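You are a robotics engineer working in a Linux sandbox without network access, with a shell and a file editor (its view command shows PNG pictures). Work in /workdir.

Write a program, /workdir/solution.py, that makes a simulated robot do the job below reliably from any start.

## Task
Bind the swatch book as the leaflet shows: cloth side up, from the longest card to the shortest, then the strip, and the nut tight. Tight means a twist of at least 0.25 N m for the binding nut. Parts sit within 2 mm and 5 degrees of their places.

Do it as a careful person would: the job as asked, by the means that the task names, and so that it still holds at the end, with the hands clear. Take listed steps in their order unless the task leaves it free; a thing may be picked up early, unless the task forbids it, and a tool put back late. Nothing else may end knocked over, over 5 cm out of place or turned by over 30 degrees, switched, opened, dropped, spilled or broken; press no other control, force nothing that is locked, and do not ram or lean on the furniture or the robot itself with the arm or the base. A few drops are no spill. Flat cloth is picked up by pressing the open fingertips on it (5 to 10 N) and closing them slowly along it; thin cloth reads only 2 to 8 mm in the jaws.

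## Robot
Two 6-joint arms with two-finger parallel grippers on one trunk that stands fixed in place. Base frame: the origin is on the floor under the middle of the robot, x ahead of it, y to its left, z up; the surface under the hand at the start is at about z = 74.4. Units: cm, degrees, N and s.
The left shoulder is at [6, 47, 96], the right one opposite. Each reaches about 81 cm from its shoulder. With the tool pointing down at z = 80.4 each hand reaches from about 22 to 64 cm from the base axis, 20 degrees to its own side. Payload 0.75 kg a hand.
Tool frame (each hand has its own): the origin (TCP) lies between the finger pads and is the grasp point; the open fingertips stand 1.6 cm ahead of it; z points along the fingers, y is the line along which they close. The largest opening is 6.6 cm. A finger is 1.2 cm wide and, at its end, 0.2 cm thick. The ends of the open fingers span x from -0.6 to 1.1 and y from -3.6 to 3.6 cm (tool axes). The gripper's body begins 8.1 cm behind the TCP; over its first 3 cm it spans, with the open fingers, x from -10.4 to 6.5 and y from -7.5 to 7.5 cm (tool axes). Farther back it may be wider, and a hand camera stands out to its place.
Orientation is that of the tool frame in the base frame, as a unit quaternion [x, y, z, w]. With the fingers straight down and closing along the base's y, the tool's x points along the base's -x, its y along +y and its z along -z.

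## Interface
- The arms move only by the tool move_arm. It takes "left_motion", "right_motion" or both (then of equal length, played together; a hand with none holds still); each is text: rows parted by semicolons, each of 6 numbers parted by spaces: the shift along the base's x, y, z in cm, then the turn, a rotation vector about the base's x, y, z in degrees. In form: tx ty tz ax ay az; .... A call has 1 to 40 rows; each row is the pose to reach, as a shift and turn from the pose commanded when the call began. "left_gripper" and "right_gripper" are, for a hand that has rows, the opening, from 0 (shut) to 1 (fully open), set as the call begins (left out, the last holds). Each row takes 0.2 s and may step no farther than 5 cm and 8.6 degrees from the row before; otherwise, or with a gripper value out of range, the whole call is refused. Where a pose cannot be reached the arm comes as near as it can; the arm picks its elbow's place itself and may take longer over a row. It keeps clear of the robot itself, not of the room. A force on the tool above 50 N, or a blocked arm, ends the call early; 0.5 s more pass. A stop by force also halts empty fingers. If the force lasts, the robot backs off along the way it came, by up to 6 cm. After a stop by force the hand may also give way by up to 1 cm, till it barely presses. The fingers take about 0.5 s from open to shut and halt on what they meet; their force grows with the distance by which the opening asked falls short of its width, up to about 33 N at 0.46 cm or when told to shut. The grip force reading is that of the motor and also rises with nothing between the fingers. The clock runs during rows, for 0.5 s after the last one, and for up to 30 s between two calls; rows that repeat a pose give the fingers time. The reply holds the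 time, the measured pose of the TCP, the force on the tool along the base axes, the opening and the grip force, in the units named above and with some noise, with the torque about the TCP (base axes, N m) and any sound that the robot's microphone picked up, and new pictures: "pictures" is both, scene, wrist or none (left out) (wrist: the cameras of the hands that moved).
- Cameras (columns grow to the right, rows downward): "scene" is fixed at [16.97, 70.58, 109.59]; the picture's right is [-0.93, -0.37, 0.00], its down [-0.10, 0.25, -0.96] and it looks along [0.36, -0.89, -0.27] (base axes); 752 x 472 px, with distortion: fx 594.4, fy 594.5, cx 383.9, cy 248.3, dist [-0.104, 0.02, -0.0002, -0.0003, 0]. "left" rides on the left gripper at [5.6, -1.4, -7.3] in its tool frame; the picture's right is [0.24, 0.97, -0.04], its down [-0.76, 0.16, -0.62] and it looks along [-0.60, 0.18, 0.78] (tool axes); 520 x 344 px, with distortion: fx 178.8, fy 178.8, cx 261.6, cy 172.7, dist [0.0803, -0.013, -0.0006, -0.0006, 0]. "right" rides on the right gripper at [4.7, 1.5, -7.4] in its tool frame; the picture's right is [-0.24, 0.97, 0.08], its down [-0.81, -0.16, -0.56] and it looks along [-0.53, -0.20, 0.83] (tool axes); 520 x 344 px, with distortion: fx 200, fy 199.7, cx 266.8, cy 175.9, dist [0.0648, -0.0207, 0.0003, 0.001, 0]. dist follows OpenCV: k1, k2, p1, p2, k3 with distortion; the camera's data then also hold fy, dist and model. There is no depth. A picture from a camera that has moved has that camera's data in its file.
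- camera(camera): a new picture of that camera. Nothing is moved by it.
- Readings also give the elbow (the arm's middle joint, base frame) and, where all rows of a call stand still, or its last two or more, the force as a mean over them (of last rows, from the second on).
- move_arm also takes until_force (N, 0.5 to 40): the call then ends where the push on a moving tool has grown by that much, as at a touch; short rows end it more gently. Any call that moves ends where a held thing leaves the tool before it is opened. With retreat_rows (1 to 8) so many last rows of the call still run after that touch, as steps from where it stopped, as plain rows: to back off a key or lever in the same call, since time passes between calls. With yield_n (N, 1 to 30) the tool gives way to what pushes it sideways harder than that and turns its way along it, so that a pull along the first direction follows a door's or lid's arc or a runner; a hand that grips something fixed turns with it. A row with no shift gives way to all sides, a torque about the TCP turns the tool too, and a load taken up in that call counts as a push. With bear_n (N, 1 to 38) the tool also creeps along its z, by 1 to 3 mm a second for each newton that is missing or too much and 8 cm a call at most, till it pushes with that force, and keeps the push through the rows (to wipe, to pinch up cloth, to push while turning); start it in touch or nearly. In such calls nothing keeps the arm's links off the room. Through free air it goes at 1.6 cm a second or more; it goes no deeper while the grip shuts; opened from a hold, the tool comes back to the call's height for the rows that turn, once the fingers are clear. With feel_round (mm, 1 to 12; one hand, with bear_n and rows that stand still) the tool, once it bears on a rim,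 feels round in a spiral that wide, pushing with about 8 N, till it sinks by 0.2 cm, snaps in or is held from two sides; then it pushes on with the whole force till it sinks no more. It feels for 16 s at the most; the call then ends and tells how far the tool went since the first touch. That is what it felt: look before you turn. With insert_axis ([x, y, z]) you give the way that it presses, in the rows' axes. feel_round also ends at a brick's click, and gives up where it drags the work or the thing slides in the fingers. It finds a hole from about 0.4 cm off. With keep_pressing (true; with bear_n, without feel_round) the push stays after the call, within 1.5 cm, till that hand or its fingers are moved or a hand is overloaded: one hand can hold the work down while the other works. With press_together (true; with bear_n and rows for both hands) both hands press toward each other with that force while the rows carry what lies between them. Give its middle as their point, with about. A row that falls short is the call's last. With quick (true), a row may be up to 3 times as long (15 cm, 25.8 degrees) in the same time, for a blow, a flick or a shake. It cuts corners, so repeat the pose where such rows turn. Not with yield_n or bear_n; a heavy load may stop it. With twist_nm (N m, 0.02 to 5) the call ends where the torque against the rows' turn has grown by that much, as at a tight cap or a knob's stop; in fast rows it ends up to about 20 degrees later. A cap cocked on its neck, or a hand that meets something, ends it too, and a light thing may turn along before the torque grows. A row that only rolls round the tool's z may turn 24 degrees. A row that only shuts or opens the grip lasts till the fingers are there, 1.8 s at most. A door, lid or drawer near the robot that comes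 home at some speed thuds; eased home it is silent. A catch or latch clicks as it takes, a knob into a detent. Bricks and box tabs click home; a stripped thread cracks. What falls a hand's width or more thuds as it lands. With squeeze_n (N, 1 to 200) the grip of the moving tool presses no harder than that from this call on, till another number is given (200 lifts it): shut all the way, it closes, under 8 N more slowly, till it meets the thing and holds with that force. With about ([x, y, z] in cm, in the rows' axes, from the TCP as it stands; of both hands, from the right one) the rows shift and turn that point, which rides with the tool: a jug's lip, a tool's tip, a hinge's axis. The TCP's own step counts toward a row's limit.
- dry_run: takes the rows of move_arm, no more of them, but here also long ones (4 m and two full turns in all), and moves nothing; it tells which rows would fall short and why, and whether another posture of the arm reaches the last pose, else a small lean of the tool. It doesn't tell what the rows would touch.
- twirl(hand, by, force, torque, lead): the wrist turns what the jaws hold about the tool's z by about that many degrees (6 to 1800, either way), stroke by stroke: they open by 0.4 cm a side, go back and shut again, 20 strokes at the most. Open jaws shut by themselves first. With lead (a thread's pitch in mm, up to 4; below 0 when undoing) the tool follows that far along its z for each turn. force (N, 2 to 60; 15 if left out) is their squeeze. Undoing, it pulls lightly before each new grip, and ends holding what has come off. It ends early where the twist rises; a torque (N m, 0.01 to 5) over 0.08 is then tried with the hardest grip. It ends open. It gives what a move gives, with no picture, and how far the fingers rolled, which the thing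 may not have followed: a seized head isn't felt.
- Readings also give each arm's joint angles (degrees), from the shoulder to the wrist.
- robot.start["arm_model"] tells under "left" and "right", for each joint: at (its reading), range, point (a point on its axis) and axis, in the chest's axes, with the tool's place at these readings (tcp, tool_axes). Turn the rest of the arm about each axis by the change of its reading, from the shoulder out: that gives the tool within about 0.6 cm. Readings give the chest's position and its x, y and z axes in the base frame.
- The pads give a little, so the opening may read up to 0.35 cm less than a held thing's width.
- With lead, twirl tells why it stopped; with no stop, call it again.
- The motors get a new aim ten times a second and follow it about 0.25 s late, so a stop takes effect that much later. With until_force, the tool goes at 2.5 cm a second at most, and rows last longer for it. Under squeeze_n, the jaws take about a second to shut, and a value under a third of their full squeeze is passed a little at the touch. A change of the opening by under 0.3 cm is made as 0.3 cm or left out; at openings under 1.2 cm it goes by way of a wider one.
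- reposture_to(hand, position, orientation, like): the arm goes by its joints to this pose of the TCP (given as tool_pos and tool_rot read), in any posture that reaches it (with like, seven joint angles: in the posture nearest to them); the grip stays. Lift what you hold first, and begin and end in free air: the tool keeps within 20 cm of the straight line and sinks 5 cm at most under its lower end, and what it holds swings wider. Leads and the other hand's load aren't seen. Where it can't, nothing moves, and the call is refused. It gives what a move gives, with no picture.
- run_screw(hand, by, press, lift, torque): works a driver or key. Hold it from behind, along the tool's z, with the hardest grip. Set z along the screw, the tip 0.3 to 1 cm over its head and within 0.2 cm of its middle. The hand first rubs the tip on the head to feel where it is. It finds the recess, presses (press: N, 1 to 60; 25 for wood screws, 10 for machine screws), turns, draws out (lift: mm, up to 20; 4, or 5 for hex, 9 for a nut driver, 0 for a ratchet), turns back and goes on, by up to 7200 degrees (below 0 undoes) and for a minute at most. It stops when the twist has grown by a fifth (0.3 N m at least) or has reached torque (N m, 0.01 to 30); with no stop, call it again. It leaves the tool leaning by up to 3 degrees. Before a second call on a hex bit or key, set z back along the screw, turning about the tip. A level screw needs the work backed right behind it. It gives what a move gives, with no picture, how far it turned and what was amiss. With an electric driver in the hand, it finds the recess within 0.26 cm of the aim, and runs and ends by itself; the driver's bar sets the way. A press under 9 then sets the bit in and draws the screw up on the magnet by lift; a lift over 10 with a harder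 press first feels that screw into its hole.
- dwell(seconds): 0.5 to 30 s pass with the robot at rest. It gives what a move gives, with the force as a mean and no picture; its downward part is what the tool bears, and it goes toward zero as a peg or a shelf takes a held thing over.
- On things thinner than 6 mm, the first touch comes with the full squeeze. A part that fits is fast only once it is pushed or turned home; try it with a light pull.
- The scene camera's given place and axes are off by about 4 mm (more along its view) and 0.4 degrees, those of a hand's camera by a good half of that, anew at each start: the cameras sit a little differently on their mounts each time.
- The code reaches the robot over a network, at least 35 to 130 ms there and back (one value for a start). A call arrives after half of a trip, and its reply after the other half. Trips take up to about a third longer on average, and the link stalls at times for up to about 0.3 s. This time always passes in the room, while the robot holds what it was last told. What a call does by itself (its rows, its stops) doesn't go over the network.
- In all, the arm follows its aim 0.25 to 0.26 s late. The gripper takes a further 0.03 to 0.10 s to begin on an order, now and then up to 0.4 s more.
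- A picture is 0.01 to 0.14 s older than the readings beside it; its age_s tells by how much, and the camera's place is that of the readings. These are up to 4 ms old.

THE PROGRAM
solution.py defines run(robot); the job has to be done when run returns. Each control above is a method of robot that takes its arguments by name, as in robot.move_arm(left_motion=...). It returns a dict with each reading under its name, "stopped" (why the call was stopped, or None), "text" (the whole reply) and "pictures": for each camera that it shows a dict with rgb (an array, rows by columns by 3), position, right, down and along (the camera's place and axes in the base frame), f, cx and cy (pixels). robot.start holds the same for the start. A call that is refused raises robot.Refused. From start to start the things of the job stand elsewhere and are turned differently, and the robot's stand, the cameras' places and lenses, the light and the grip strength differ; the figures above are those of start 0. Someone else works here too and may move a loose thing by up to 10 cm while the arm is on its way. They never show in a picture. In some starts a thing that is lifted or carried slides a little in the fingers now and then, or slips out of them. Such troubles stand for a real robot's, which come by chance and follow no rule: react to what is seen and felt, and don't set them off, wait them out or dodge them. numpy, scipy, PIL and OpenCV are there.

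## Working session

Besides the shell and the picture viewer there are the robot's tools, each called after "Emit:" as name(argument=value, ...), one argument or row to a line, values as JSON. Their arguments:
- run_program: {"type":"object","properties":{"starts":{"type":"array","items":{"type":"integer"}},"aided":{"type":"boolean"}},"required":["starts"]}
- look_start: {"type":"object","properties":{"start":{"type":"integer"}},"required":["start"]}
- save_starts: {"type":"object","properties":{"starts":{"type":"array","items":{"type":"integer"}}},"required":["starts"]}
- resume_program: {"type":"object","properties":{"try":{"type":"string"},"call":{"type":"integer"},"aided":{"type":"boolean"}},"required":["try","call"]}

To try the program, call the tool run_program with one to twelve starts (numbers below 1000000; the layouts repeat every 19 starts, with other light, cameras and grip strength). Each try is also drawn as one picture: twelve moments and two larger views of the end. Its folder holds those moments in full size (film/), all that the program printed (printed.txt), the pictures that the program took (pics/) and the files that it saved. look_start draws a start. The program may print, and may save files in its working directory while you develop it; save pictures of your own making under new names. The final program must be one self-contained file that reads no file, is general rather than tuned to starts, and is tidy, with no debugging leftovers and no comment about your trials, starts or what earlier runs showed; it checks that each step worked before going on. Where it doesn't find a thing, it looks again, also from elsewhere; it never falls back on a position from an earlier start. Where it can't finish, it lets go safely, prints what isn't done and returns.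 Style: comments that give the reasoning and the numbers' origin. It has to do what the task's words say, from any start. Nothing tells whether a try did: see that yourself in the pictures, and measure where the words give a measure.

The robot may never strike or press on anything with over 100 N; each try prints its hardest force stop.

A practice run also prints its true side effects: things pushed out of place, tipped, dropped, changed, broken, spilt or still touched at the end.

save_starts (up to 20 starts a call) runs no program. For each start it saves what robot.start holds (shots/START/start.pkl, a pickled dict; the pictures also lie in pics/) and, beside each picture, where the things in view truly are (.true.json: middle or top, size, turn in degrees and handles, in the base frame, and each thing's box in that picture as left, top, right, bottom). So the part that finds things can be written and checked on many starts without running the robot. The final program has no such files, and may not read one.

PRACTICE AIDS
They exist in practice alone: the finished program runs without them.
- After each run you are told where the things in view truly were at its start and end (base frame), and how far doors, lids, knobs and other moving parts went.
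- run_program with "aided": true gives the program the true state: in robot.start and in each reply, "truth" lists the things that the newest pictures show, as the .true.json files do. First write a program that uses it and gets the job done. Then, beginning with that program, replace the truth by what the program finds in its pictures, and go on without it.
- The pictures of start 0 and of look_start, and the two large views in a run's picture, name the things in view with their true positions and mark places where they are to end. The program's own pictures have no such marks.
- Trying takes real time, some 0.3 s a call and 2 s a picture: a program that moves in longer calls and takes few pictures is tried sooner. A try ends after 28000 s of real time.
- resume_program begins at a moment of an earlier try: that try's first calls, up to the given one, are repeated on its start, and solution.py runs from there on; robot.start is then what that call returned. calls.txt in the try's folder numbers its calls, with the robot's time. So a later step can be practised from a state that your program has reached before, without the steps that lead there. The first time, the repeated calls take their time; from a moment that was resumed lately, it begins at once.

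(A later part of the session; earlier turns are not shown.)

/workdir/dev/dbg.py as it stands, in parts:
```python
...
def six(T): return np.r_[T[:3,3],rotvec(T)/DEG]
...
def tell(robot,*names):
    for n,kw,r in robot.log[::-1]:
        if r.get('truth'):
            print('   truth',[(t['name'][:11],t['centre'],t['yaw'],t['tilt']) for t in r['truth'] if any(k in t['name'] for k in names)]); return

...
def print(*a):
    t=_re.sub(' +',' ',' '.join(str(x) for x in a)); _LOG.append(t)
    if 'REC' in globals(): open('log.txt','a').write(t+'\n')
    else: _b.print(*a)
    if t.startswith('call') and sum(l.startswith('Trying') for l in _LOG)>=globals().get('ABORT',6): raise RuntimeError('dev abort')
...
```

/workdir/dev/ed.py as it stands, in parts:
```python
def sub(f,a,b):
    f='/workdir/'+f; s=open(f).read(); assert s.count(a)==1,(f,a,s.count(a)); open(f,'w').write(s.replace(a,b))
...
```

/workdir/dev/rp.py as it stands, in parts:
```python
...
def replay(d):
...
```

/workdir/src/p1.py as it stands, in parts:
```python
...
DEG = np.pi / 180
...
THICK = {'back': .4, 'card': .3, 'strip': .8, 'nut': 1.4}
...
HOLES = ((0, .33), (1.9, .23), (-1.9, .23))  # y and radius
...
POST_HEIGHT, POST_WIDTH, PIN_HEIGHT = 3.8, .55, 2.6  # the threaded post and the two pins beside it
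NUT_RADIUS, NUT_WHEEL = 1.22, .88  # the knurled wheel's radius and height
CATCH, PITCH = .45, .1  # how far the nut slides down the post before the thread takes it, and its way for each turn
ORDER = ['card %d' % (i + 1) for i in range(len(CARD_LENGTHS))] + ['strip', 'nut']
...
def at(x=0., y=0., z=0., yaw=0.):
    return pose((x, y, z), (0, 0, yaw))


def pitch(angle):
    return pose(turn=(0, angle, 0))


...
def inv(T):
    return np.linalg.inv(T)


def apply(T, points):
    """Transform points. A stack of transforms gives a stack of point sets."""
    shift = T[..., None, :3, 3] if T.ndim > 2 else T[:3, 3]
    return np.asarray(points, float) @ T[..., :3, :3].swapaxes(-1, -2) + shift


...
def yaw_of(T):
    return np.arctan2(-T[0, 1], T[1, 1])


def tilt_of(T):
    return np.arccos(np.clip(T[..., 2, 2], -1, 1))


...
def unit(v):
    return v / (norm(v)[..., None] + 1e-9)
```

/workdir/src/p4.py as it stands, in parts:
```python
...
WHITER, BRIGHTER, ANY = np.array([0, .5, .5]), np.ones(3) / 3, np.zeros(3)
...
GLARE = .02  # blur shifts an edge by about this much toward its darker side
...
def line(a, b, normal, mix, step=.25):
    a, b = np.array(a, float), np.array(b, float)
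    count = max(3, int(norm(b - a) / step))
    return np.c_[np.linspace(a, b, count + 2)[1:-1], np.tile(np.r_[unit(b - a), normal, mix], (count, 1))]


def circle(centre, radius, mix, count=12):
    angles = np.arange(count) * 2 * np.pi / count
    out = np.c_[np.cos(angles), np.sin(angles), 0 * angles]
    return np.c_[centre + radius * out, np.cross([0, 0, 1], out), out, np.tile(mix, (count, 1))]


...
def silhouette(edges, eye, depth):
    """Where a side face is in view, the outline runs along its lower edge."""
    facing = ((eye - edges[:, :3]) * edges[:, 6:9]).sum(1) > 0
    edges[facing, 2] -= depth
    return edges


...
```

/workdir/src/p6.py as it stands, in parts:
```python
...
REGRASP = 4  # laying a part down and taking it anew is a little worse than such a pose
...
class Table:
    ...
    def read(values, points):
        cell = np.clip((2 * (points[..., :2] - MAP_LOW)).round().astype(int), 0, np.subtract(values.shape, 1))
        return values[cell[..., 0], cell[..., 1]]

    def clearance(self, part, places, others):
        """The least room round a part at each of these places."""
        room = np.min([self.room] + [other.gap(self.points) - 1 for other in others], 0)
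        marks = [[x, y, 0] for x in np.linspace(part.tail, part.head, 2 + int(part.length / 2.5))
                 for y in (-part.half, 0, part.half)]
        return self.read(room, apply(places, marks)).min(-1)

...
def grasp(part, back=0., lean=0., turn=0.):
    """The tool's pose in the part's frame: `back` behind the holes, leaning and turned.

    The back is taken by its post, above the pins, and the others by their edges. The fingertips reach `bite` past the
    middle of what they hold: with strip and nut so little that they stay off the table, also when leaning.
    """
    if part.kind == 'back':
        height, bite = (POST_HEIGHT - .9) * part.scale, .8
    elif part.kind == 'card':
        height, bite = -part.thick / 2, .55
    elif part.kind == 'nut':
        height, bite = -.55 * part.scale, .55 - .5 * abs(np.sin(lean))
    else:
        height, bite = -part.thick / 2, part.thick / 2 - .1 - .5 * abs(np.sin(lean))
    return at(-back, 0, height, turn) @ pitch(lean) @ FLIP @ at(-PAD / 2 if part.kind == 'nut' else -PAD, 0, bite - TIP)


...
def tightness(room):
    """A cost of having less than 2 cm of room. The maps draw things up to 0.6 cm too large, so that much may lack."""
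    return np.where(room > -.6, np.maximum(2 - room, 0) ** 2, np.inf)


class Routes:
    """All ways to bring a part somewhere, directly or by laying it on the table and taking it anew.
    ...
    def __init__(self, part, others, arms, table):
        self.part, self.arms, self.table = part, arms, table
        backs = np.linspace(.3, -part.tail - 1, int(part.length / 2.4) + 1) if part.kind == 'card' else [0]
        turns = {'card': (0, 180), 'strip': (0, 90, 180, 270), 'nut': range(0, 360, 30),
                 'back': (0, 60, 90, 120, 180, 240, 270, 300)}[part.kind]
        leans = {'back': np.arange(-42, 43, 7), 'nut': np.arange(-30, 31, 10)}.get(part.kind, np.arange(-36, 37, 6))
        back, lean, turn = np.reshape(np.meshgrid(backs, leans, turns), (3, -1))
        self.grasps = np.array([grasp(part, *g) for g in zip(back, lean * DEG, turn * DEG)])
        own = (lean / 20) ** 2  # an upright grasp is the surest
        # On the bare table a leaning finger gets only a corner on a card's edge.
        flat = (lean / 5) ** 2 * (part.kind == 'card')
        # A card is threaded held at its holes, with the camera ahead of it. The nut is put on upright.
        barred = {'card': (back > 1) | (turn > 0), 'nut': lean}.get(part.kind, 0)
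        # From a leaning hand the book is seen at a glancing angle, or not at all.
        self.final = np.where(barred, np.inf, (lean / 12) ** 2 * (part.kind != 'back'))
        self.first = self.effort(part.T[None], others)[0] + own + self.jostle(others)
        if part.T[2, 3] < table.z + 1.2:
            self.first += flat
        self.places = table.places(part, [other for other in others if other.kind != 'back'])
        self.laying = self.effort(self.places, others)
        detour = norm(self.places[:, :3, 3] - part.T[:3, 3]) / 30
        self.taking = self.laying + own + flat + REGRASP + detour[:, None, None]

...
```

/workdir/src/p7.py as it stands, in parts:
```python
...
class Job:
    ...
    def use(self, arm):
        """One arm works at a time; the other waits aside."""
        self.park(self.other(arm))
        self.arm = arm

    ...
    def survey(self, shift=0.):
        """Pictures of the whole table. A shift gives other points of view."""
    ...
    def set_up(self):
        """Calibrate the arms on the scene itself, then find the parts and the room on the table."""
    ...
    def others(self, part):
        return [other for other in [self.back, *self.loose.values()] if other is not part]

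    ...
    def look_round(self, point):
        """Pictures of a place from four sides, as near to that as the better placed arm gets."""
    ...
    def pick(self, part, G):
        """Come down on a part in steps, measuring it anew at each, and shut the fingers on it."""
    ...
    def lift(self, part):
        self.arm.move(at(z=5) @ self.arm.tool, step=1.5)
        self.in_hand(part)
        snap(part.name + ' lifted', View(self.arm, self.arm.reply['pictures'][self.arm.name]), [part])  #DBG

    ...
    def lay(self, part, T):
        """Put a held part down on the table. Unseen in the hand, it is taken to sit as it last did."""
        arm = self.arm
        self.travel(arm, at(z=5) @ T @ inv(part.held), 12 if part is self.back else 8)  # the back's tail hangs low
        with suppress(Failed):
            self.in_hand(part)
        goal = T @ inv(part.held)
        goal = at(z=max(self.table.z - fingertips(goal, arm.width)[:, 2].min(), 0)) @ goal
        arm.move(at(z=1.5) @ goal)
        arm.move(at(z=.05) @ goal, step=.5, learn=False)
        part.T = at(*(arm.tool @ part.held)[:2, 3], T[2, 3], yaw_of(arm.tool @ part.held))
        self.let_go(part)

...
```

```bash
cd /workdir && ls runs/035_start72/pics runs/035_start72/film | head -40; python3 - <<'E'
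import cv2,glob,numpy as np
f=sorted(glob.glob('/workdir/runs/035_start72/pics/*.png')); print(f)
ims=[cv2.resize(cv2.imread(x),(520,344)) for x in f if 'left' not in x][-6:]
cv2.imwrite('/workdir/v/a.png',np.vstack([np.hstack(ims[0::2]),np.hstack(ims[1::2])]))
E
```

```text
runs/035_start72/film:
00_0s.png
01_35s.png
02_60s.png
03_129s.png
04_165s.png
05_231s.png
06_286s.png
07_396s.png
08_489s.png
09_669s.png
10_760s.png
11_764s.png

runs/035_start72/pics:
552_right.json
552_right.png
552_scene.json
552_scene.png
553_right.json
553_right.png
553_scene.json
553_scene.png
554_right.json
554_right.png
554_scene.json
554_scene.png
['/workdir/runs/035_start72/pics/552_right.png', '/workdir/runs/035_start72/pics/552_scene.png', '/workdir/runs/035_start72/pics/553_right.png', '/workdir/runs/035_start72/pics/553_scene.png', '/workdir/runs/035_start72/pics/554_right.png', '/workdir/runs/035_start72/pics/554_scene.png']
```

View /workdir/v/a.png

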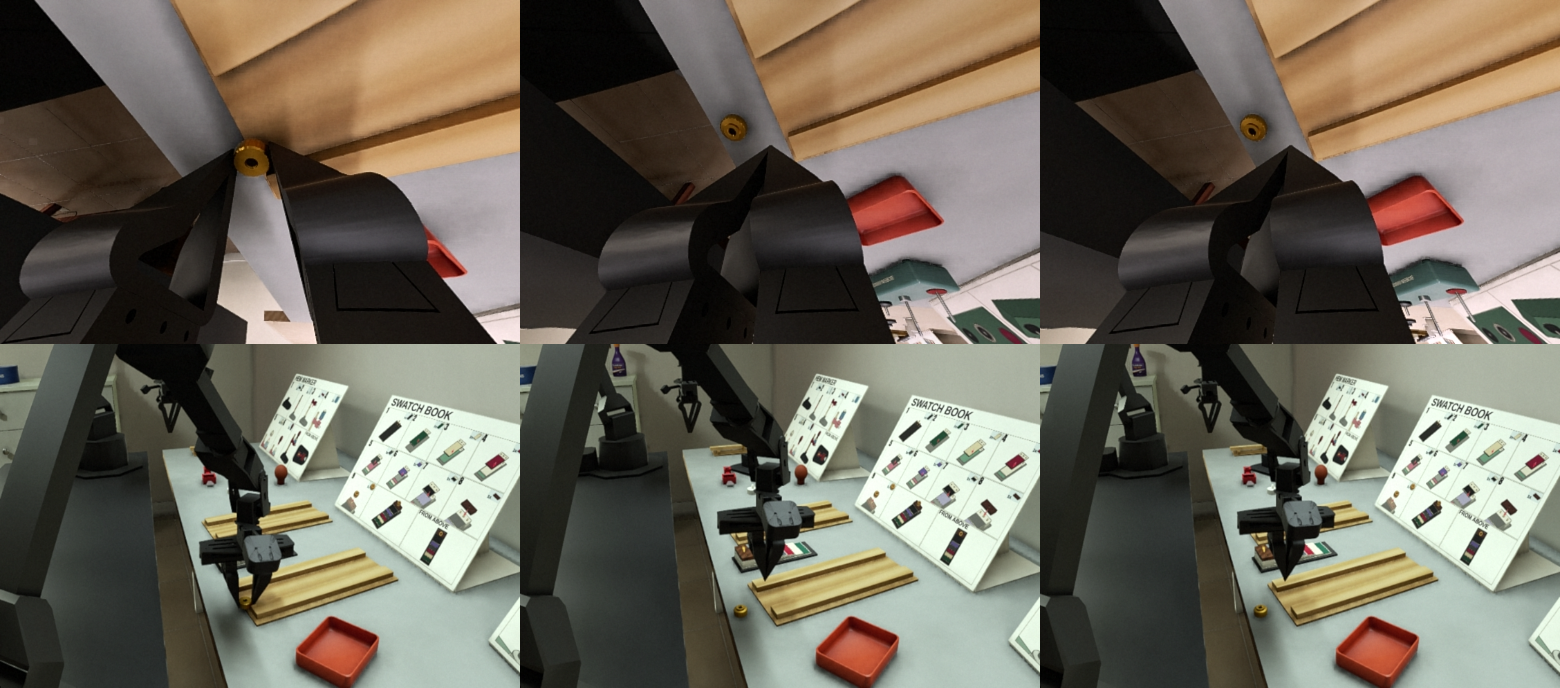

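```bash
cd /workdir; python3 - <<'E'
import cv2,numpy as np
a=cv2.imread('/workdir/runs/035_start72/pics/552_right.png')[118:198,212:292]
b=cv2.imread('/workdir/runs/035_start72/pics/554_right.png')[97:157,183:243]
c=cv2.imread('/workdir/runs/035_start72/pics/554_scene.png')[340:390,294:344]
d=cv2.imread('/workdir/runs/035_start72/pics/554_scene.png')[170:260,470:560]
cv2.imwrite('/workdir/v/a.png',np.hstack([cv2.resize(x,(320,320),interpolation=cv2.INTER_CUBIC) for x in (a,b,c,d)]))
E
sed -n '/^class Part/,$p' src/p4.py; cat src/p5.py
```

```text
class Part:
    """A part of the book. Its frame T lies on its top face at the middle hole, with x toward the head."""

    def __init__(self, kind, scale, T, length=None):
        self.kind, self.scale, self.T = kind, scale, T
        self.length = length or {'back': BACK_LENGTH, 'strip': 2 * HEAD, 'nut': 2 * NUT_RADIUS}[kind]
        self.name = 'card %d' % (CARD_LENGTHS.index(length) + 1) if kind == 'card' else kind
        self.held = None  # its pose in the tool frame, while it is in a hand
        self.snags = []  # places where fingers failed to take it
        self.layers = []  # for the back: the parts that are on it
        self.height = 0.  # of its top over the back's, in the bound book
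        self.colour = None

    def outline(self, eye):
        """The edges, but for the holes, as seen from a point of the part's frame."""
        eye = eye / self.scale
        if self.kind == 'back':
            edges = silhouette(rectangle(BACK_HEAD - BACK_LENGTH, BACK_HEAD, BACK_HALF, BRIGHTER), eye, THICK['back'])
        elif self.kind == 'nut':
            edges = silhouette(circle([0, 0, -.1], NUT_RADIUS - GLARE, ANY, 36), eye, NUT_WHEEL)
        elif self.kind == 'strip':
            edges = silhouette(rectangle(GLARE - HEAD, HEAD - GLARE, HALF - GLARE, ANY), eye, THICK['strip'])
        else:
            tail, half = HEAD - self.length, HALF - RIM
            edges = silhouette(rectangle(tail - GLARE, HEAD + GLARE, HALF + GLARE, -WHITER), eye, THICK['card'] / 2)
            # In the hand's shadow the white head may be darker than what lies behind it. So may a pale cloth, whose
            # border hardly shows on the white card.
            pale = self.colour is not None and self.colour @ WHITER > .9 * TABLE_GREY
            edges[pale | (edges[:, 0] > CLOTH), 9:] = ANY
            if not pale:
                edges = np.r_[edges, line([CLOTH, -half, 0], [CLOTH, half, 0], [1, 0, 0], WHITER),
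                              line([tail + .5, half, 0], [CLOTH, half, 0], [0, 1, 0], WHITER),
                              line([tail + .5, -half, 0], [CLOTH, -half, 0], [0, -1, 0], WHITER)]
        edges[:, :3] *= self.scale
        return edges

    def edges(self, eye):
        """All edges in view. The back's include those of the layers on it, which hide one another."""
        edges = self.outline(eye)
        for layer in self.layers:
            rays = (eye - edges[:, :3]) / (eye[2] - edges[:, 2:3])
            crossings = [edges[:, :3] + share * (layer.height - edges[:, 2:3]) * rays for share in (0, .5, 1)]
            own = layer.outline(eye - [0, 0, layer.height])
            own[:, 2] += layer.height
            edges = np.r_[edges[layer.gap(crossings, np.eye(4)).min(0) > .1], own]
        for y, radius in {'back': [], 'nut': HOLES[:1]}.get(self.kind, HOLES):
            edges = np.r_[edges, circle([0, y * self.scale, -.1 * (self.kind == 'nut')], radius * self.scale, BRIGHTER)]
        return edges

    @property
    def stack(self):
        return sum(layer.thick for layer in self.layers)

    @property
    def thick(self):
        return THICK[self.kind] * self.scale

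    @property
    def half(self):
        return {'back': BACK_HALF, 'nut': NUT_RADIUS}.get(self.kind, HALF) * self.scale

    @property
    def head(self):
        return {'back': BACK_HEAD, 'nut': NUT_RADIUS}.get(self.kind, HEAD) * self.scale

    @property
    def tail(self):
        return self.head - self.length * self.scale

    def gap(self, points, T=None):
        """How far points lie outside the outline, seen from above."""
        local = apply(inv(level(self.T if T is None else T)), points)
        return np.max([local[..., 0] - self.head, self.tail - local[..., 0], np.abs(local[..., 1]) - self.half], 0)

    def corners(self, T=None):
        box = [[x, y, z] for x in (self.head, self.tail) for y in (self.half, -self.half) for z in (0, -self.thick)]
        return apply(self.T if T is None else T, box)


def find_fingers(arm, views):
    """Find how the camera truly sits in the hand: in the mean of many pictures only the open fingers stay sharp."""
    # Three edges of an open fingertip, as the camera sees it: from, to and outward normal (tool axes).
    outline = (([.79, 3.31, 1.58], [-.2, 3.32, 1.58], [0, -1, 0]), ([-.2, 3.32, 1.58], [-.47, 3.32, 0], [0, -1, 0]),
               ([.79, 3.31, 1.58], [1, 3.9, .6], [1, 0, 1]))
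    edges = np.concatenate([line(a * m, b * m, n * m, BRIGHTER, .15)
                            for m in np.array([[1, 1, 1], [1, -1, 1]]) for a, b, n in outline])
    mean = copy.copy(views[0])
    mean.smooth, mean.free = np.mean([v.smooth for v in views], 0), np.ones_like(mean.free)
    T = fit(mean.tool, lambda eye: edges.copy(), [mean], [1, 1, 1] + [1e-5] * 4, (14, 10, 6, 4, 2, 2), mean.tool)[0]
    arm.errors[6:9] -= apply(inv(mean.tool), T[:3, 3])


# ---------------------------------------------------------------------------------------------------------------------
# Finding the parts. Brightness is compared by its logarithm, so that the thresholds are ratios and hold in any light.

def unevenness(colours):
    return cv2.morphologyEx(np.log(colours + 15), cv2.MORPH_GRADIENT, np.ones((3, 3))).max(-1)


def balance_colours(arm, views, z):
    """Scale a camera's channels so that the table, most of what is plain in its view, is a standard grey."""
    points = grid((36, -50), (62, 50), z, 1)  # the outer part of the reach, past the table's near edge
    samples = [v.colours(points)[v.sees(points) & (unevenness(v.colours(points)) < .06)] for v in views]
    arm.balance = TABLE_GREY / np.median(np.concatenate(samples), 0)
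    for view in views:
        view.smooth *= arm.balance


def consensus(views, points, measure=View.colours, best=5):
    """The median of a measure over those views that see each point best; zero where none sees it."""
    values = np.array([measure(v, points) for v in views])
    detail = np.array([v.sees(points) * (v.eye[2] - points[..., 2]) / norm(v.eye - points) ** 2 for v in views])
    used = (detail > 0) & (detail >= np.sort(detail, 0)[-best:][0])
    ranked = np.sort(np.where(used[..., None], values, np.inf), 0)
    middle = np.take_along_axis(ranked, used.sum(0)[None, ..., None] // 2, 0)[0]
    return np.where(np.isfinite(middle), middle, 0)


def brassiness(colours):
    """Near 0.5 for brass, 0 for what is grey, and low for what is red or dark."""
    red, green, blue = np.moveaxis(colours, -1, 0)
    return (np.minimum(red, green) - blue) / (red + 25)


def blur(image, sigma):
    return cv2.GaussianBlur(image.astype(np.float32), (0, 0), sigma)


def shifted(image, offset):
    return np.roll(image, -np.round(offset).astype(int), (0, 1))


def peaks(score, radius, least):
    """The cells of a map's local maxima, the highest first."""
    top = (score >= cv2.dilate(score, np.ones((2 * radius + 1,) * 2))) & (score > least)
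    return sorted(zip(*np.nonzero(top)), key=lambda cell: -score[cell])


def nearest_views(views, point, count=6):
    return sorted((v for v in views if v.sees(point)), key=lambda v: norm(v.eye - point))[:count]


def find_back(views, z):
    """The back is a dark rectangle with a brighter table on all four sides and brass posts at one end."""
    points = grid(MAP_LOW, MAP_HIGH, z, 2)
    light = blur(np.log(consensus(views, points).max(-1) + 20), 1)
    rim = rectangle(-BACK_LENGTH / 2, BACK_LENGTH / 2, BACK_HALF, ANY)[::5]
    yaws, scores = np.arange(0, 180, 6) * DEG, []
    for yaw in yaws:
        # Probes 1.2 cm inside and outside the rim allow for the kit's scale and the steps of the turn.
        probes = [apply(at(yaw=yaw), rim[:, :3] + d * rim[:, 6:9]) for d in (-1.2, 1.2)]
        inner, outer = ([shifted(light, 2 * p[:2]) for p in ring] for ring in probes)
        scores.append(np.percentile(outer, 20, 0) - np.percentile(inner, 90, 0))
    found = []
    for cell in peaks(np.max(scores, 0), 8, .15)[:4]:
        ends = [at(*points[cell], yaws[np.argmax(scores, 0)[cell]] + turn) @ at(BACK_LENGTH / 2 - BACK_HEAD)
                for turn in (0, np.pi)]
        for T in ends:
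            back = Part('back', 1., T)
            for radii in ((14, 10, 6, 4), (3, 2, 2)):
                back.T, growth, share = fit(back.T, back.edges, views, [1, 1, 1, 1e-4, 1e-4, .1, .05], radii)
                back.scale *= 1 + growth
            posts = apply(back.T, [[0, y * back.scale, h] for y, _ in HOLES for h in (.5, 1, 1.5, 2)])
            brass = np.mean([brassiness(v.colours(posts)).mean() for v in nearest_views(views, posts[0])] or [0])
            if share > .6 and brass > .07 and abs(back.scale - 1) < .2:
                found.append((brass, back))
    print('back', [(round(float(b), 2), round(p.scale, 3)) for b, p in found])  #DBG
    return max(found, key=lambda f: f[0])[1] if found else None


def whiteness(colours):
    return np.log(colours[..., 1:].mean(-1) + 15)


def sightings(view, z, scale):
    """Likely parts in one picture, as (score, kind, pose on the level z).

    A hole is darker than the whole of a ring round it. Cards and strip show three in a row, the nut one in brass.
    """
    image, valid, points = view.from_above(z, 1.9)
    grey = blur(whiteness(image), .1 * MAP_RES)
    ring = circle([0, 0, 0], .62 * MAP_RES, ANY, 16)[:, :2]  # clear of the hole, and well within the part
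    spots = (np.min([shifted(grey, p) for p in ring], 0) - grey) * valid
    wide, row, turn = cv2.dilate(spots, np.ones((3, 3))), np.zeros_like(spots), np.zeros_like(spots)
    for yaw in np.arange(0, 180, 4) * DEG:
        step = at(yaw=yaw)[:2, 1] * HOLES[1][0] * scale * MAP_RES
        three = (np.min([spots, shifted(wide, step), shifted(wide, -step)], 0)
                 + .03 * (spots + shifted(spots, step) + shifted(spots, -step)))
        turn[three > row] = yaw
        row = np.maximum(row, three)
    brass = brassiness(image)
    nut = 2 * spots * np.clip(np.sort([shifted(brass, 1.2 * p) for p in ring], 0)[4], 0, .4)
    return ([(row[c], 'plate', at(*points[c], turn[c])) for c in peaks(row, MAP_RES, .06)]
            + [(nut[c], 'nut', at(*points[c])) for c in peaks(nut, MAP_RES, .2)])


def all_sightings(views, z, scale):
    """The sightings of all views, best first, as (kind, pose, eye)."""
    found = [(*sighting, view.eye) for view in views for sighting in sightings(view, z, scale)]
    return [sighting[1:] for sighting in sorted(found, key=lambda s: -s[0])]


def on_ray(P, T, eye):
    """Whether a pose P lies on the line of sight to T, within a hole's width."""
    return norm(np.cross(P[:3, 3] - eye, unit(T[:3, 3] - eye))) < .6


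def along_ray(part, T, eye, views):
    """Slide a sighting along its ray, from the table to the post's height, to where other views see its holes too."""
    holes = [0] if part.kind == 'nut' else [y * part.scale for y, _ in HOLES]
    ray = (eye - T[:3, 3]) / (eye[2] - T[2, 3])
    poses = [at(*ray * dz) @ T for dz in np.arange(-2.2, 3.5, .15)]
    probes = np.array([[[x, y + v, 0] for x, v in ((0, 0), (.6, 0), (-.6, 0), (0, .6), (0, -.6))] for y in holes])
    points = np.array([apply(P, probes) for P in poses])
    score = 0
    for view in views:
        grey = whiteness(view.colours(points))
        score = score + (np.clip(grey[..., 1:].min(2) - grey[..., 0], 0, 1) * view.sees(points[..., 0, :])).sum(1)
    return poses[np.argmax(score)]


def contrast(views, points, step):
    """How much the colour differs between the two sides of each point."""
    def measure(view, points):
        return norm(np.log((15 + view.colours(points + step)) / (15 + view.colours(points - step))))[..., None]
    return consensus(views, points, measure, 3)[..., 0]


def length_scores(T, scale, views):
    """For each card length: the contrast at its tail and along its sides, against that within its cloth."""
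    x = np.arange(CLOTH - .7, HEAD - max(CARD_LENGTHS) - .5, -.1)
    points = apply(T, scale * np.array([[[u, y, 0] for y in np.linspace(-HALF, HALF, 9)] for u in x]))
    across = np.median(contrast(views, points[:, 1:-1], .2 * T[:3, 0]), 1) + .04
    sides = contrast(views, points[:, [0, -1]], .3 * T[:3, 1]) + .04
    return np.array([np.log(across[np.abs(x - tail - RIM) < .45].max() / across[x > tail + 1].max())
                     + np.log(np.percentile(sides[x > tail], 30, 0)).mean() for tail in HEAD - np.array(CARD_LENGTHS)])


def is_white(T, views):
    """Whether the face round a row of holes is a card's white head. The strip has the same outline, but is brown."""
    red, _, blue = np.median(consensus(views, apply(T, [[x, y, 0] for x in (-.7, .7) for y in (-1, 1)])), 0)
    return blue > .86 * red and blue > .5 * TABLE_GREY


def identify(kind, T, eye, scale, views):
    """What a sighting may be, as a list of (merit, part). A card may point either way from its holes."""
    part, near = Part('nut' if kind == 'nut' else 'strip', scale, T), nearest_views(views, T[:3, 3])
    part.T = along_ray(part, T, eye, near)
    spread = [.3, .3, .3, .03, .03, .1, 1e-5]
    options = [(0, part)]
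    if kind == 'plate' and is_white(part.T, near):
        options = []
        for turn in (0, np.pi):
            card = Part('card', scale, part.T @ at(yaw=turn), min(CARD_LENGTHS))
            T = level(fit(card.T, card.edges, near, spread, (4, 3, 2))[0])
            scores = length_scores(T, scale, views)
            options.append((scores.max() / 10, Part('card', scale, T, CARD_LENGTHS[scores.argmax()])))
    found = []
    for score, part in options:
        T, _, share = fit(part.T, part.edges, near, spread, (4, 3, 2, 2))
        part.T = squared(T)
        part.share = share  #DBG
        if share + score > .5:
            found.append((share + score, part))
    return found


def find_parts(views, z, scale):
    """The loose parts in these views, by name. Each name and each place goes to its best claimant."""
    found, parts = [], {}
    for kind, T, eye in all_sightings(views, z, scale):
        if not any(on_ray(part.T, T, eye) and merit > .7 for merit, part in found):
            found += identify(kind, T, eye, scale, views)
    for merit, part in sorted(found, key=lambda f: -f[0]):
        if part.name not in parts and all(norm(part.T[:3, 3] - p.T[:3, 3]) > 2.2 * scale for p in parts.values()):
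            parts[part.name] = part
            part.merit = merit  #DBG
    return parts


def colour_of(part, T, views):
    """The colour of a part toward its tail."""
    spots = [[x * part.tail, y * part.half, 0] for x in (.5, .7) for y in (-.3, .3)]
    return np.median(consensus(views, apply(T, spots)), 0)


def unlikeness(colours, colour):
    """0 for the same colour, about 1 for clearly another. Shadows change the brightness, so the hue counts more."""
    ratio = np.log((colours + 20) / (colour + 20))
    return 2 * norm(ratio - .7 * ratio.mean(-1, keepdims=True))


def is_itself(part, T, views):
    """Whether what fits a part's edges at a pose is not some other part with the same head."""
    if part.kind == 'card':
        return (is_white(T, views) and unlikeness(colour_of(part, T, views), part.colour) < 1.2
                and CARD_LENGTHS[length_scores(T, part.scale, views).argmax()] == part.length)
    return part.kind != 'strip' or not is_white(T, views)


def best_match(part, guesses, views, taken, least):
    """The best fit of a part from these poses, with at least this share of edges and not at a taken place, or None."""
    fits = []
    for T in guesses:
        near = nearest_views(views, T[:3, 3], 4)
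        if len(near) > 1:
            fits.append(fit(T, part.edges, near, [.3, .3, .3, .1, .1, .1, 1e-5], (8, 5, 3, 2, 2))[::2])
    for T, share in sorted(fits, key=lambda f: -f[1]):
        part.share = share  #DBG
        if share > least and all(norm((T - P)[:3, 3]) > 1 for P in taken) and is_itself(part, T, views):
            return squared(T)
    return None


def sighted_poses(part, seen, views, taken):
    """The poses that sightings leave open for a part that was dropped or moved. It may lie askew on something."""
    sighted = []
    for kind, T, eye in seen:
        if (kind == 'nut') == (part.kind == 'nut') and not any(on_ray(P, T, eye) for P in sighted + taken):
            sighted.append(along_ray(part, T, eye, nearest_views(views, T[:3, 3])))
    turns = (0, np.pi) if part.kind == 'card' else (0,)
    tilts = [(0, 0), (0, .15), (0, -.15), (0, .3), (0, -.3), (.25, 0), (-.25, 0)]
    return [T @ at(yaw=turn) @ pose(turn=(*tilt, 0)) for T in sighted[:20] for turn in turns for tilt in tilts]


def find_book(book, views, z):
    """The pose of the back with whatever layers are on it, or None. They are known by the row of their colours."""
    if not book.layers:
        found = find_back(views, z)
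        return found.T if found else None
    points, parts = grid(MAP_LOW, MAP_HIGH, z, 2), [book] + book.layers
    unlike = [np.minimum(unlikeness(consensus(views, points + [0, 0, part.height]), part.colour), 1) for part in parts]
    marks = np.array([[x, y, 0] for x in np.arange(book.tail + .6, book.head) for y in (-2, 0, 2)])
    tops = np.max([i * (part.gap(marks, np.eye(4)) < 0) for i, part in enumerate(parts)], 0)
    yaws = np.arange(0, 360, 5) * DEG
    scores = 1 - np.array([np.mean([shifted(unlike[top], 2 * p[:2]) for top, p in zip(tops, turned)], 0)
                           for turned in (apply(at(yaw=yaw), marks) for yaw in yaws)])
    fits = [(None, FOUND)]
    # Things are moved by up to 10 cm, and a turn may carry the post as far again.
    for cell in peaks(scores.max(0) * (norm(points - book.T[:3, 3]) < 20), 3, .2)[:5]:
        near = nearest_views(views, points[cell], 4)
        if near:
            fits.append(refit(book, at(*points[cell], yaws[scores.argmax(0)[cell]]), near, LYING))
            print('  book %.2f %.2f' % (scores.max(0)[cell], fits[-1][1]), six(fits[-1][0]))  #DBG
    return max(fits, key=lambda f: f[1])[0]
```

View /workdir/v/a.png

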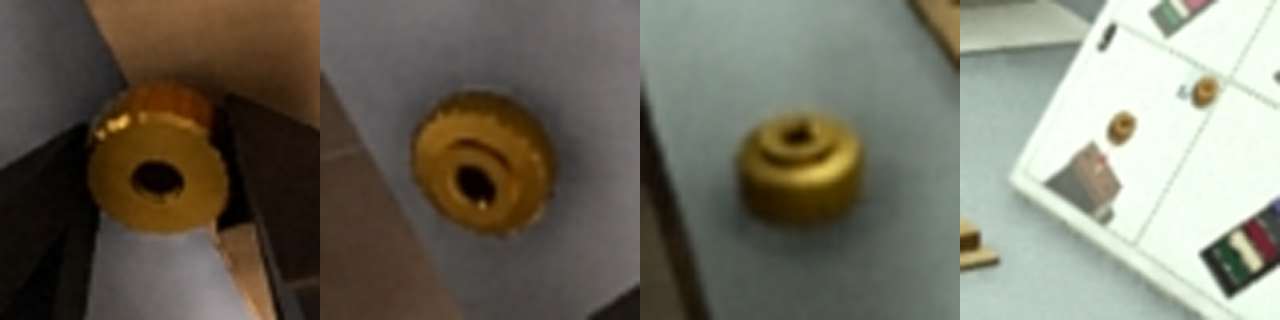

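```bash
cd /workdir && cp -r src v/src_034 && sed -n 140,260p src/p6.py; cat dev/dbg.py dev/rec.py dev/ed.py dev/rp.py
```

```text
        self.first = self.effort(part.T[None], others)[0] + own + self.jostle(others)
        if part.T[2, 3] < table.z + 1.2:
            self.first += flat
        self.places = table.places(part, [other for other in others if other.kind != 'back'])
        self.laying = self.effort(self.places, others)
        detour = norm(self.places[:, :3, 3] - part.T[:3, 3]) / 30
        self.taking = self.laying + own + flat + REGRASP + detour[:, None, None]

    def effort(self, places, others):
        costs = []
        for some in np.array_split(places, len(places) // 200 + 1):  # in batches, to spare memory
            tools = some[:, None] @ self.grasps
            crowding = self.table.crowding(tools, others)
            costs.append(np.stack([arm.strain(tools) + crowding for arm in self.arms], 1))
        return np.concatenate(costs)

    def jostle(self, others):
        """A cost of grasps whose fingers come down close to other parts, or where they were stopped before."""
        tips = np.array([fingertips(self.part.T @ G, span(self.part, G)[1]) for G in self.grasps])
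        gaps = [other.gap(tips) for other in others] + [norm(tips - point) - .6 for point in self.part.snags]
        return 3 * np.clip(.6 - np.array(gaps), 0, 1.5).max(-1).sum(0)

    def best(self, ending, others):
        """The cheapest route, given the costs of ending by (goal, arm, grasp).

        Returns its cost and its first leg: the arm, the grasp, and the place on the table or else the goal's number.
        """
        room = tightness(self.table.clearance(self.part, self.places, others))
        # Work backward from the end, through up to two stops.
        ahead = direct = ending.min(0) + self.final
        for _ in range(2):
            via = self.laying + (room + (self.taking + ahead).min((1, 2)))[:, None, None]
            ahead = np.minimum(direct, via.min(0))
        a, g = np.unravel_index((self.first + ahead).argmin(), ahead.shape)
        place = self.places[via[:, a, g].argmin()] if ahead[a, g] < direct[a, g] else None
        return (self.first + ahead)[a, g], self.arms[a], self.grasps[g], place, ending[:, a, g].argmin()


def seats(part, back):
    """The part's poses at the tip of the post, in the back's frame."""
    count = {'card': 1, 'strip': 2, 'nut': 12}[part.kind]
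    return np.array([at(0, 0, POST_HEIGHT * back.scale + part.thick, 2 * np.pi * i / count) for i in range(count)])


def holds(back, places, helper, turner, table):
    """Poses of the shut fingertips on the tail of the longest card, and their costs by (place, pose).

    The hand leans away from the nut. It stands a little to that side of the tail which the nut's turning draws away.
    """
    options = np.array([at(-14.5 * back.scale, .3 - 1.5 * np.sin(yaw), THICK['card'], yaw) @ pitch(-lean * DEG)
                        @ at(yaw=turn) @ FLIP @ at(-PAD, 0, -TIP)
                        for yaw in np.arange(-105, 106, 15) * DEG for lean in (15, 25, 33) for turn in (0, np.pi)])
    tools = places[:, None] @ options
    # Seen from above, the two forearms stay 20 cm apart where they can; 15 is what wrists and hands need.
    shares = np.array([[.7], [.85], [1]])
    mine = helper.shoulder + shares * helper.wrist(tools)[:, :, None]
    other = turner.shoulder + shares * (places[:, None, None, :3, 3] - turner.shoulder)
    apart = norm((mine[:, :, None] - other[:, :, :, None])[..., :2]).min((2, 3))
    sweep = norm(apply(options, HAND)[..., :2]).min(1) - RAIL
    room = np.minimum(apart / 2 - 8, sweep - 1.3)
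    return options, helper.strain(tools) + table.crowding(tools, []) + tightness(room) + .2 * np.maximum(5 - room, 0)


def upright_strain(arm, places):
    return arm.strain(places[:, None] @ np.array([at(z=3, yaw=yaw) @ FLIP for yaw in (0, np.pi)])).min(1)


def screwing_cost(back, places, turner, helper, table):
    """Costs of tightening the nut at these places of the book."""
    cramp = 3 * np.maximum(PLATFORM[0] + RAIL - places[:, 0, 3], 0)
    return upright_strain(turner, places) + cramp + holds(back, places, helper, turner, table)[1].min(1)


def ending_costs(routes, back):
    """Costs of bringing a part onto the post, by (seat, arm, grasp)."""
    return routes.effort(back.T @ at(z=back.stack - POST_HEIGHT * back.scale) @ seats(routes.part, back), [])


def work_place(back, loose, arms, table):
    """Where the back should lie so that the whole job costs least."""
    own = Routes(back, loose, arms, table)
    routes = [Routes(part, [other for other in loose if other is not part], arms, table) for part in loose]
    places = np.r_[back.T[None], own.places]
    either = np.max([upright_strain(arm, places) for arm in arms], 0)
    fixed = (np.minimum(screwing_cost(back, places, *arms, table), screwing_cost(back, places, *arms[::-1], table))
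             + np.r_[0, tightness(table.clearance(back, own.places, loose))])
    # Planning all routes is slow, so it is done only for the present place and the 30 that promise most.
    totals = {}
    for k in {0, *np.argsort(fixed + np.minimum(either, 4))[:30]}:
        moved = Part('back', back.scale, places[k])
        costs = [r.best(ending_costs(r, moved), [moved] + loose[i + 1:])[0] for i, r in enumerate(routes)]
        totals[k] = sum(costs) + fixed[k] + (k and own.best(own.effort(places[k][None], []), loose)[0] + REGRASP)
    return places[min(totals, key=totals.get)]
np.set_printoptions(precision=2, suppress=True, linewidth=200)
_N=[0]
def snap(tag,view,parts=(),S=2):
    im=cv2.resize(view.rgb,None,fx=S,fy=S,interpolation=cv2.INTER_CUBIC)
    for p in parts:
        X=apply(p.T,p.edges(apply(inv(p.T),view.eye))[:,:3]); uv=view.project(X)
        for u,ok in zip(((uv+.5)*S).astype(int),view.sees(X)):
            if 0<=u[0]<im.shape[1] and 0<=u[1]<im.shape[0]: im[u[1],u[0]]=(0,255,0) if ok else (255,0,255)
    _N[0]+=1; cv2.putText(im,'%d %s'%(_N[0],tag),(5,im.shape[0]-10),0,.9,(255,255,0),2); cv2.imwrite('d%03d.jpg'%_N[0],im[...,::-1],[1,93])
def six(T): return np.r_[T[:3,3],rotvec(T)/DEG]
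def truth_parts(T):
    out={}; LEN=dict(green=16.5,cream=14.5,red=12.5,grey=10.5,purple=8.5,black=6.5)
    s=[t['size'][1]/18.4 for t in T if t['name']=='swatch book back'][0]
    for t in T:
        k=t['name'].split()[0]; c=t['centre']; M=at(*c,(t['yaw']+90)*DEG)
        if t['name']=='swatch book back': out['back']=Part('back',s,M@at(s*7.3,0,-1.7*s),18.4)
        elif k in LEN and 'swatch' in t['name']: out[k]=Part('card',s,M@at(s*(LEN[k]/2-1.3),0,.15),LEN[k])
        elif t['name']=='binding strip': out['strip']=Part('strip',s,M@at(0,0,.4*s),2.6)
        elif t['name']=='binding nut': out['nut']=Part('nut',s,M@at(0,0,.7*s),2.5)
    return out
def tell(robot,*names):
    for n,kw,r in robot.log[::-1]:
        if r.get('truth'):
            print('   truth',[(t['name'][:11],t['centre'],t['yaw'],t['tilt']) for t in r['truth'] if any(k in t['name'] for k in names)]); return

import builtins as _b, re as _re
_LOG=[]
def print(*a):
    t=_re.sub(' +',' ',' '.join(str(x) for x in a)); _LOG.append(t)
    if 'REC' in globals(): open('log.txt','a').write(t+'\n')
    else: _b.print(*a)
    if t.startswith('call') and sum(l.startswith('Trying') for l in _LOG)>=globals().get('ABORT',6): raise RuntimeError('dev abort')
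def nut_angle(robot):
    for n,kw,r in robot.log[::-1]:
        T={t['name']:t for t in r.get('truth',[])} if r['pictures'] else {}
        if 'binding nut' in T and 'swatch book back' in T: return 'angle before %d'%((T['swatch book back']['yaw']-T['binding nut']['yaw'])%360)
def verdict(rec):
    T={}
    for n,kw,r in rec.log:
        for t in r.get('truth',[]): T[t['name']]=t
    o=''
    if T:
        P=truth_parts(list(T.values())); b=P.pop('back'); h=0
        for k in ('green','cream','red','grey','purple','black','strip','nut'):
            h+=P[k].thick; d=(inv(b.T)@P[k].T)[:3,3]-[0,0,h]
            if norm(d)>.25: o+=' %s OFF %s'%(k,d.round(1) if norm(d)<3 else '')
    _b.print('VERDICT',o or 'ok',[l[14:60] for l in _LOG if l.startswith('Trying')][:5],[l[:110] for l in _LOG if l.startswith(('Stopped','The swatch'))])

def compare(job,part):
    T={t['name']:t for n,kw,r in job.robot.log for t in r.get('truth',[])}
    if not T: return
    P={p.name:p for p in truth_parts(list(T.values())).values()}
    print('   true',(inv(P['back'].T)@P[part.name].T)[:3,3],'seen',(inv(job.back.T)@part.T)[:3,3],'book',(job.back.T-P['back'].T)[:3,3])
# ---- dev recorder (not part of the final program)
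import pickle as _pk
class Rec:
    def __init__(s, robot):
        s._r = robot; s.log = [('start', {}, robot.start)]; s.start = robot.start; s.Refused = robot.Refused
    def __getattr__(s, name):
        f = getattr(s._r, name)
        def g(**kw):
            r = f(**kw)
            s.log.append((name, kw, r))
            return r
        return g
    def save(s):
        with open('log.pkl', 'wb') as fh: _pk.dump(s.log, fh)
_run0 = run
def run(robot):
    rec = Rec(robot)
    globals()['REC'] = rec
    try:
        _run0(rec)
    except Exception:
        import traceback; _b.print(traceback.format_exc()[-600:])
    finally:
        verdict(rec)
        if any(l.startswith(('Trying', 'Stopped')) for l in _LOG): rec.save()
def sub(f,a,b):
    f='/workdir/'+f; s=open(f).read(); assert s.count(a)==1,(f,a,s.count(a)); open(f,'w').write(s.replace(a,b))
def between(f,a,b,new):
    f='/workdir/'+f; s=open(f).read(); i=s.index(a); j=s.index(b,i); open(f,'w').write(s[:i]+new+s[j:])
# replay a logged run's set_up -> job (cached), views with calibration
from off import *
import os
class Replay:
    Refused=KeyError
    def __init__(s,L): s.L=L; s.k=0; s.start=L[0][2]; s.log=[]
    def __getattr__(s,n):
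        if n.startswith('__'): raise AttributeError(n)
        def f(**kw):
            s.k+=1; assert s.L[s.k][0]==n,(s.k,n,s.L[s.k][0]); return s.L[s.k][2]
        return f
def replay(d):
    L=pickle.load(open(glob.glob(f'/workdir/runs/{d}*/log.pkl')[0],'rb')); f=f'/workdir/v/job_{d}.pkl'
    job=Job(Replay(L))
    if not os.path.exists(f):
        job.set_up(); pickle.dump(([(a.errors,a.balance) for a in job.arms],job.back.__dict__,{k:p.__dict__ for k,p in job.loose.items()},job.table.__dict__),open(f,'wb'))
    E,b,lo,tb=pickle.load(open(f,'rb'))
    def mk(d): p=Part('back',1,None); p.__dict__.update(d); return p
    for a,e in zip(job.arms,E): a.errors,a.balance=e
    job.back=mk(b); job.loose={k:mk(v) for k,v in lo.items()}; job.table=Table.__new__(Table); job.table.__dict__.update(tb)
    def views(lo=0,hi=10**9):
        T={}
        for k,(n,kw,rep) in enumerate(L[:hi]):
            for t in rep.get('truth',[]): T[t['name']]=t
            if k<lo: continue
            for a in job.arms:
                if a.name+'_tool_pos' in rep: a.read(rep)
                if a.name in rep.get('pictures',{}):
                    v=View(a,rep['pictures'][a.name]); v.call=k; v.width=a.width; v.raw=dict(T)
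                    v.truth={p.name:p for p in truth_parts(list(T.values())).values()} if T else None
                    yield v
    return job,views
def draw(v,parts,tag='',S=1.5):
    im=cv2.resize(v.rgb,None,fx=S,fy=S,interpolation=cv2.INTER_CUBIC)
    for p in parts:
        E=p.edges(apply(inv(p.T),v.eye)); E=E[v.sees(apply(p.T,E[:,:3]))]; X,_,miss,w=find_edges(v,p.T,E,2)
        for u,ok in zip(((v.project(X)+.5)*S).astype(int),w*(abs(miss)<1)): cv2.circle(im,tuple(map(int,u)),1,(int(255*(1-ok)),int(255*ok),0),-1)
    cv2.putText(im,str(tag),(5,im.shape[0]-10),0,.7,(255,255,0),2); return im
def bind(job,n=8):
    back=job.back
    for n in ORDER[:n]:
        p=job.loose[n]; p.height=p.thick+((POST_HEIGHT-CATCH)*back.scale if n=='nut' else back.stack); back.layers.append(p)
```

```bash
cd /workdir/dev && python3 - <<'E'
from ed import *
sub('src/p1.py',"""NUT_RADIUS, NUT_WHEEL = 1.22, .88  # the knurled wheel's radius and height
""","""NUT_RADIUS, NUT_WHEEL, NUT_MIDDLE = 1.22, .88, .54  # the knurled wheel's radius, height and middle; under it is a collar
""")
sub('src/p4.py',"""            edges = silhouette(circle([0, 0, -.1], NUT_RADIUS - GLARE, ANY, 36), eye, NUT_WHEEL)
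""","""            # Once dropped, it may be seen from any side. Seen from beside the wheel, its flanks show too.
            depth = np.copysign(NUT_WHEEL, eye[2] + NUT_MIDDLE)
            edges = silhouette(circle([0, 0, depth / 2 - NUT_MIDDLE], NUT_RADIUS - GLARE, ANY, 36), eye, depth)
            if abs(unit(eye)[2]) < .6:
                for out in unit(np.cross([[0, 0, 1], [0, 0, -1]], eye)):
                    ends = [(NUT_RADIUS - GLARE) * out + [0, 0, z - NUT_MIDDLE] for z in (depth / 2, -depth / 2)]
                    edges = np.r_[edges, line(*ends, out, ANY, .2)]
""")
sub('src/p4.py',"""        for y, radius in {'back': [], 'nut': HOLES[:1]}.get(self.kind, HOLES):
            edges = np.r_[edges, circle([0, y * self.scale, -.1 * (self.kind == 'nut')], radius * self.scale, BRIGHTER)]
""","""        z = (-.1 if eye[2] > 0 else .1 - self.thick) * (self.kind == 'nut')  # the nut's hole is countersunk
        for y, radius in {'back': [], 'nut': HOLES[:1]}.get(self.kind, HOLES):
            edges = np.r_[edges, circle([0, y * self.scale, z], radius * self.scale, BRIGHTER)]
""")
sub('src/p5.py','''def best_match(part, guesses, views, taken, least):
''','''def faces(nut, T):
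    """The poses of a nut about the same middle as T: upright, on its top, and on its rim in twelve directions."""
    middle, yaw = at(z=NUT_MIDDLE * nut.scale), np.arctan2(T[1, 2], T[0, 2])
    return [at(*(T @ inv(middle))[:3, 3], yaw + turn * DEG) @ pitch(tilt * DEG) @ middle
            for turn, tilt in [(0, 0), (0, 180)] + [(turn, 90) for turn in range(0, 360, 30)]]


def best_match(part, guesses, views, taken, least):
''')
sub('src/p6.py',"""        height, bite = -.55 * part.scale, .55 - .5 * abs(np.sin(lean))""","""        height, bite = -NUT_MIDDLE * part.scale, .55 - .5 * abs(np.sin(lean))""")
sub('src/p6.py',"'nut': np.arange(-30, 31, 10)}","'nut': np.arange(-40, 41, 10)}")
sub('src/p6.py','''def seats(part, back):
''','''def righting(nut, others, arms, table):
    """The next step for a nut that lies on its top or its rim: the arm, the grasp, and the pose to lay it in.

    Taken with the hand leaning 40 degrees one way and laid down leaning the other way, it tips onto the next face.
    Where the hand can't lean so far, it first brings the nut to where it can. Arrays are by (lean, turn).
    """
    upright = copy.copy(nut)
    upright.T = faces(nut, nut.T)[0]
    routes = Routes(upright, others, arms, table)
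    tools = routes.grasps.reshape(9, -1, 4, 4)
    grasps = inv(nut.T) @ upright.T @ tools
    laid = tools[::-1] @ inv(grasps)
    quarters = tilt_of(laid) / (90 * DEG)
    face = quarters.round().astype(int)
    # The fingers must close on the wheel's rim, and the nut must be let go nearly flat on a face.
    ahead = np.where((np.abs(grasps[..., 2, 1]) < .25) & (np.abs(quarters - face) < .2), 3 * REGRASP * quarters, np.inf)
    room = tightness(table.clearance(nut, routes.places, others) / 3)  # thrice the usual, as it may roll
    places = routes.taking.reshape(-1, len(arms), *face.shape).max(2) + room[:, None, None]
    costs = routes.first.reshape(-1, *face.shape) + places.min(0)[:, None] + ahead
    a, lean, turn = np.unravel_index(costs.argmin(), costs.shape)
    middles = np.array([THICK['nut'] - NUT_MIDDLE, NUT_RADIUS, NUT_MIDDLE]) * nut.scale  # over the table, by face
    place = at(z=middles[face[lean, turn]] - middles[0]) @ routes.places[places[:, a, turn].argmin()]
    print('righting %.1f' % costs.min(), arms[a].name, lean, turn, '%.2f' % quarters[lean, turn], six(place))  #DBG
    return arms[a], grasps[lean, turn], place @ laid[lean, turn]


def seats(part, back):
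''')
sub('src/p7.py',"""        part.T = at(*(arm.tool @ part.held)[:2, 3], T[2, 3], yaw_of(arm.tool @ part.held))
""","""        part.T = at(*(arm.tool @ part.held - T)[:2, 3]) @ T
""")
E
cat > x2.py <<'E'
import inspect as _i
def _tip(nut, others, arms, table, sign):
    if sign > 0: return righting(nut, others, arms, table)
    F = at(z=-2 * NUT_MIDDLE * nut.scale) @ pitch(np.pi)
    fake = copy.copy(nut); fake.T = nut.T @ F
    arm, G, T = righting(fake, others, arms, table)
    T = T @ inv(F)
    face = round(tilt_of(T) / (90 * DEG))
    T = at(z=table.z + (.86, 1.22, .54)[face] * nut.scale - apply(T, [0, 0, -.54 * nut.scale])[2]) @ T
    return arm, F @ G, T
def run(robot):
    job = Job(robot); job.set_up(); nut = job.loose['nut']; print('Stopped: harness')
    for sign in (-1, -1, 1, 1):
        for _ in range(2):
            before = round(tilt_of(nut.T) / (90 * DEG))
            arm, G, T = _tip(nut, job.others(nut), job.arms, job.table, sign)
            job.use(arm); job.pick(nut, G); job.lift(nut); job.lay(nut, T)
            face = round(tilt_of(T) / (90 * DEG))
            nut.T = faces(nut, nut.T)[(0, 2, 1)[face]]
            k = len(robot.log)
            views = job.look_round(nut.T[:3, 3]) + (job.survey() if sign < 0 else [])
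            print('STAGE', face, k, len(robot.log), six(nut.T)); tell(robot, 'binding nut')
            if face != before: break
E
cd .. && sh dev/mk.sh dev/x2.py && cd dev && cat > t_right.py <<'E'
from rp import *
import time
job,views=replay('034_start72'); nut=job.loose['nut']
exec(open('x2.py').read())
T0=nut.T
for T in faces(nut,T0)[1::2]:
    nut.T=T
    for _ in range(4):
        t=time.time(); a,G,nut.T=righting(nut,job.others(nut),job.arms,job.table); f=round(tilt_of(nut.T)/(90*DEG)); nut.T=faces(nut,nut.T)[(0,2,1)[f]]
        if f==0: break
    print('--',round(time.time()-t,1), nut.T[2,3]-job.table.z)
nut.T=T0; print(six(_tip(nut,job.others(nut),job.arms,job.table,-1)[2]))
E
python3 t_right.py
```

```text
back [(0.19, np.float64(0.932))]
righting 26.7 right 8 4 1.11 [ 55.   -21.    75.67   0.     0.     0.  ]
righting 14.0 right 8 0 0.11 [ 55.   -21.    75.34   0.     0.   120.  ]
-- 1.6 1.304131512007217
righting 16.1 right 8 0 0.11 [ 55.   -21.    75.34   0.     0.   120.  ]
-- 1.6 1.304131512007217
righting 17.7 right 8 0 0.11 [ 55.   -21.    75.34   0.     0.   120.  ]
-- 1.6 1.304131512007217
righting 21.5 right 4 0 1.00 [ 55.   -21.    75.67   0.     0.   120.  ]
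righting 14.0 right 8 0 0.11 [ 55.   -21.    75.34   0.     0.   120.  ]
-- 1.6 1.304131512007217
righting 22.7 right 4 0 1.00 [ 55.   -21.    75.67   0.     0.   120.  ]
righting 14.0 right 8 0 0.11 [ 55.   -21.    75.34   0.     0.   120.  ]
-- 1.6 1.304131512007217
righting 16.8 right 0 6 0.11 [ 55.   -21.    75.34   0.     0.   -60.  ]
-- 1.6 1.304131512007217
righting 14.8 right 8 0 0.11 [ 55.   -21.    75.34   0.     0.   120.  ]
-- 1.6 1.304131512007217
righting 26.7 right 8 4 1.11 [ 55.   -21.    75.67   0.     0.     0.  ]
[ 55.25 -21.43  75.26  69.28  40.     0.  ]
```

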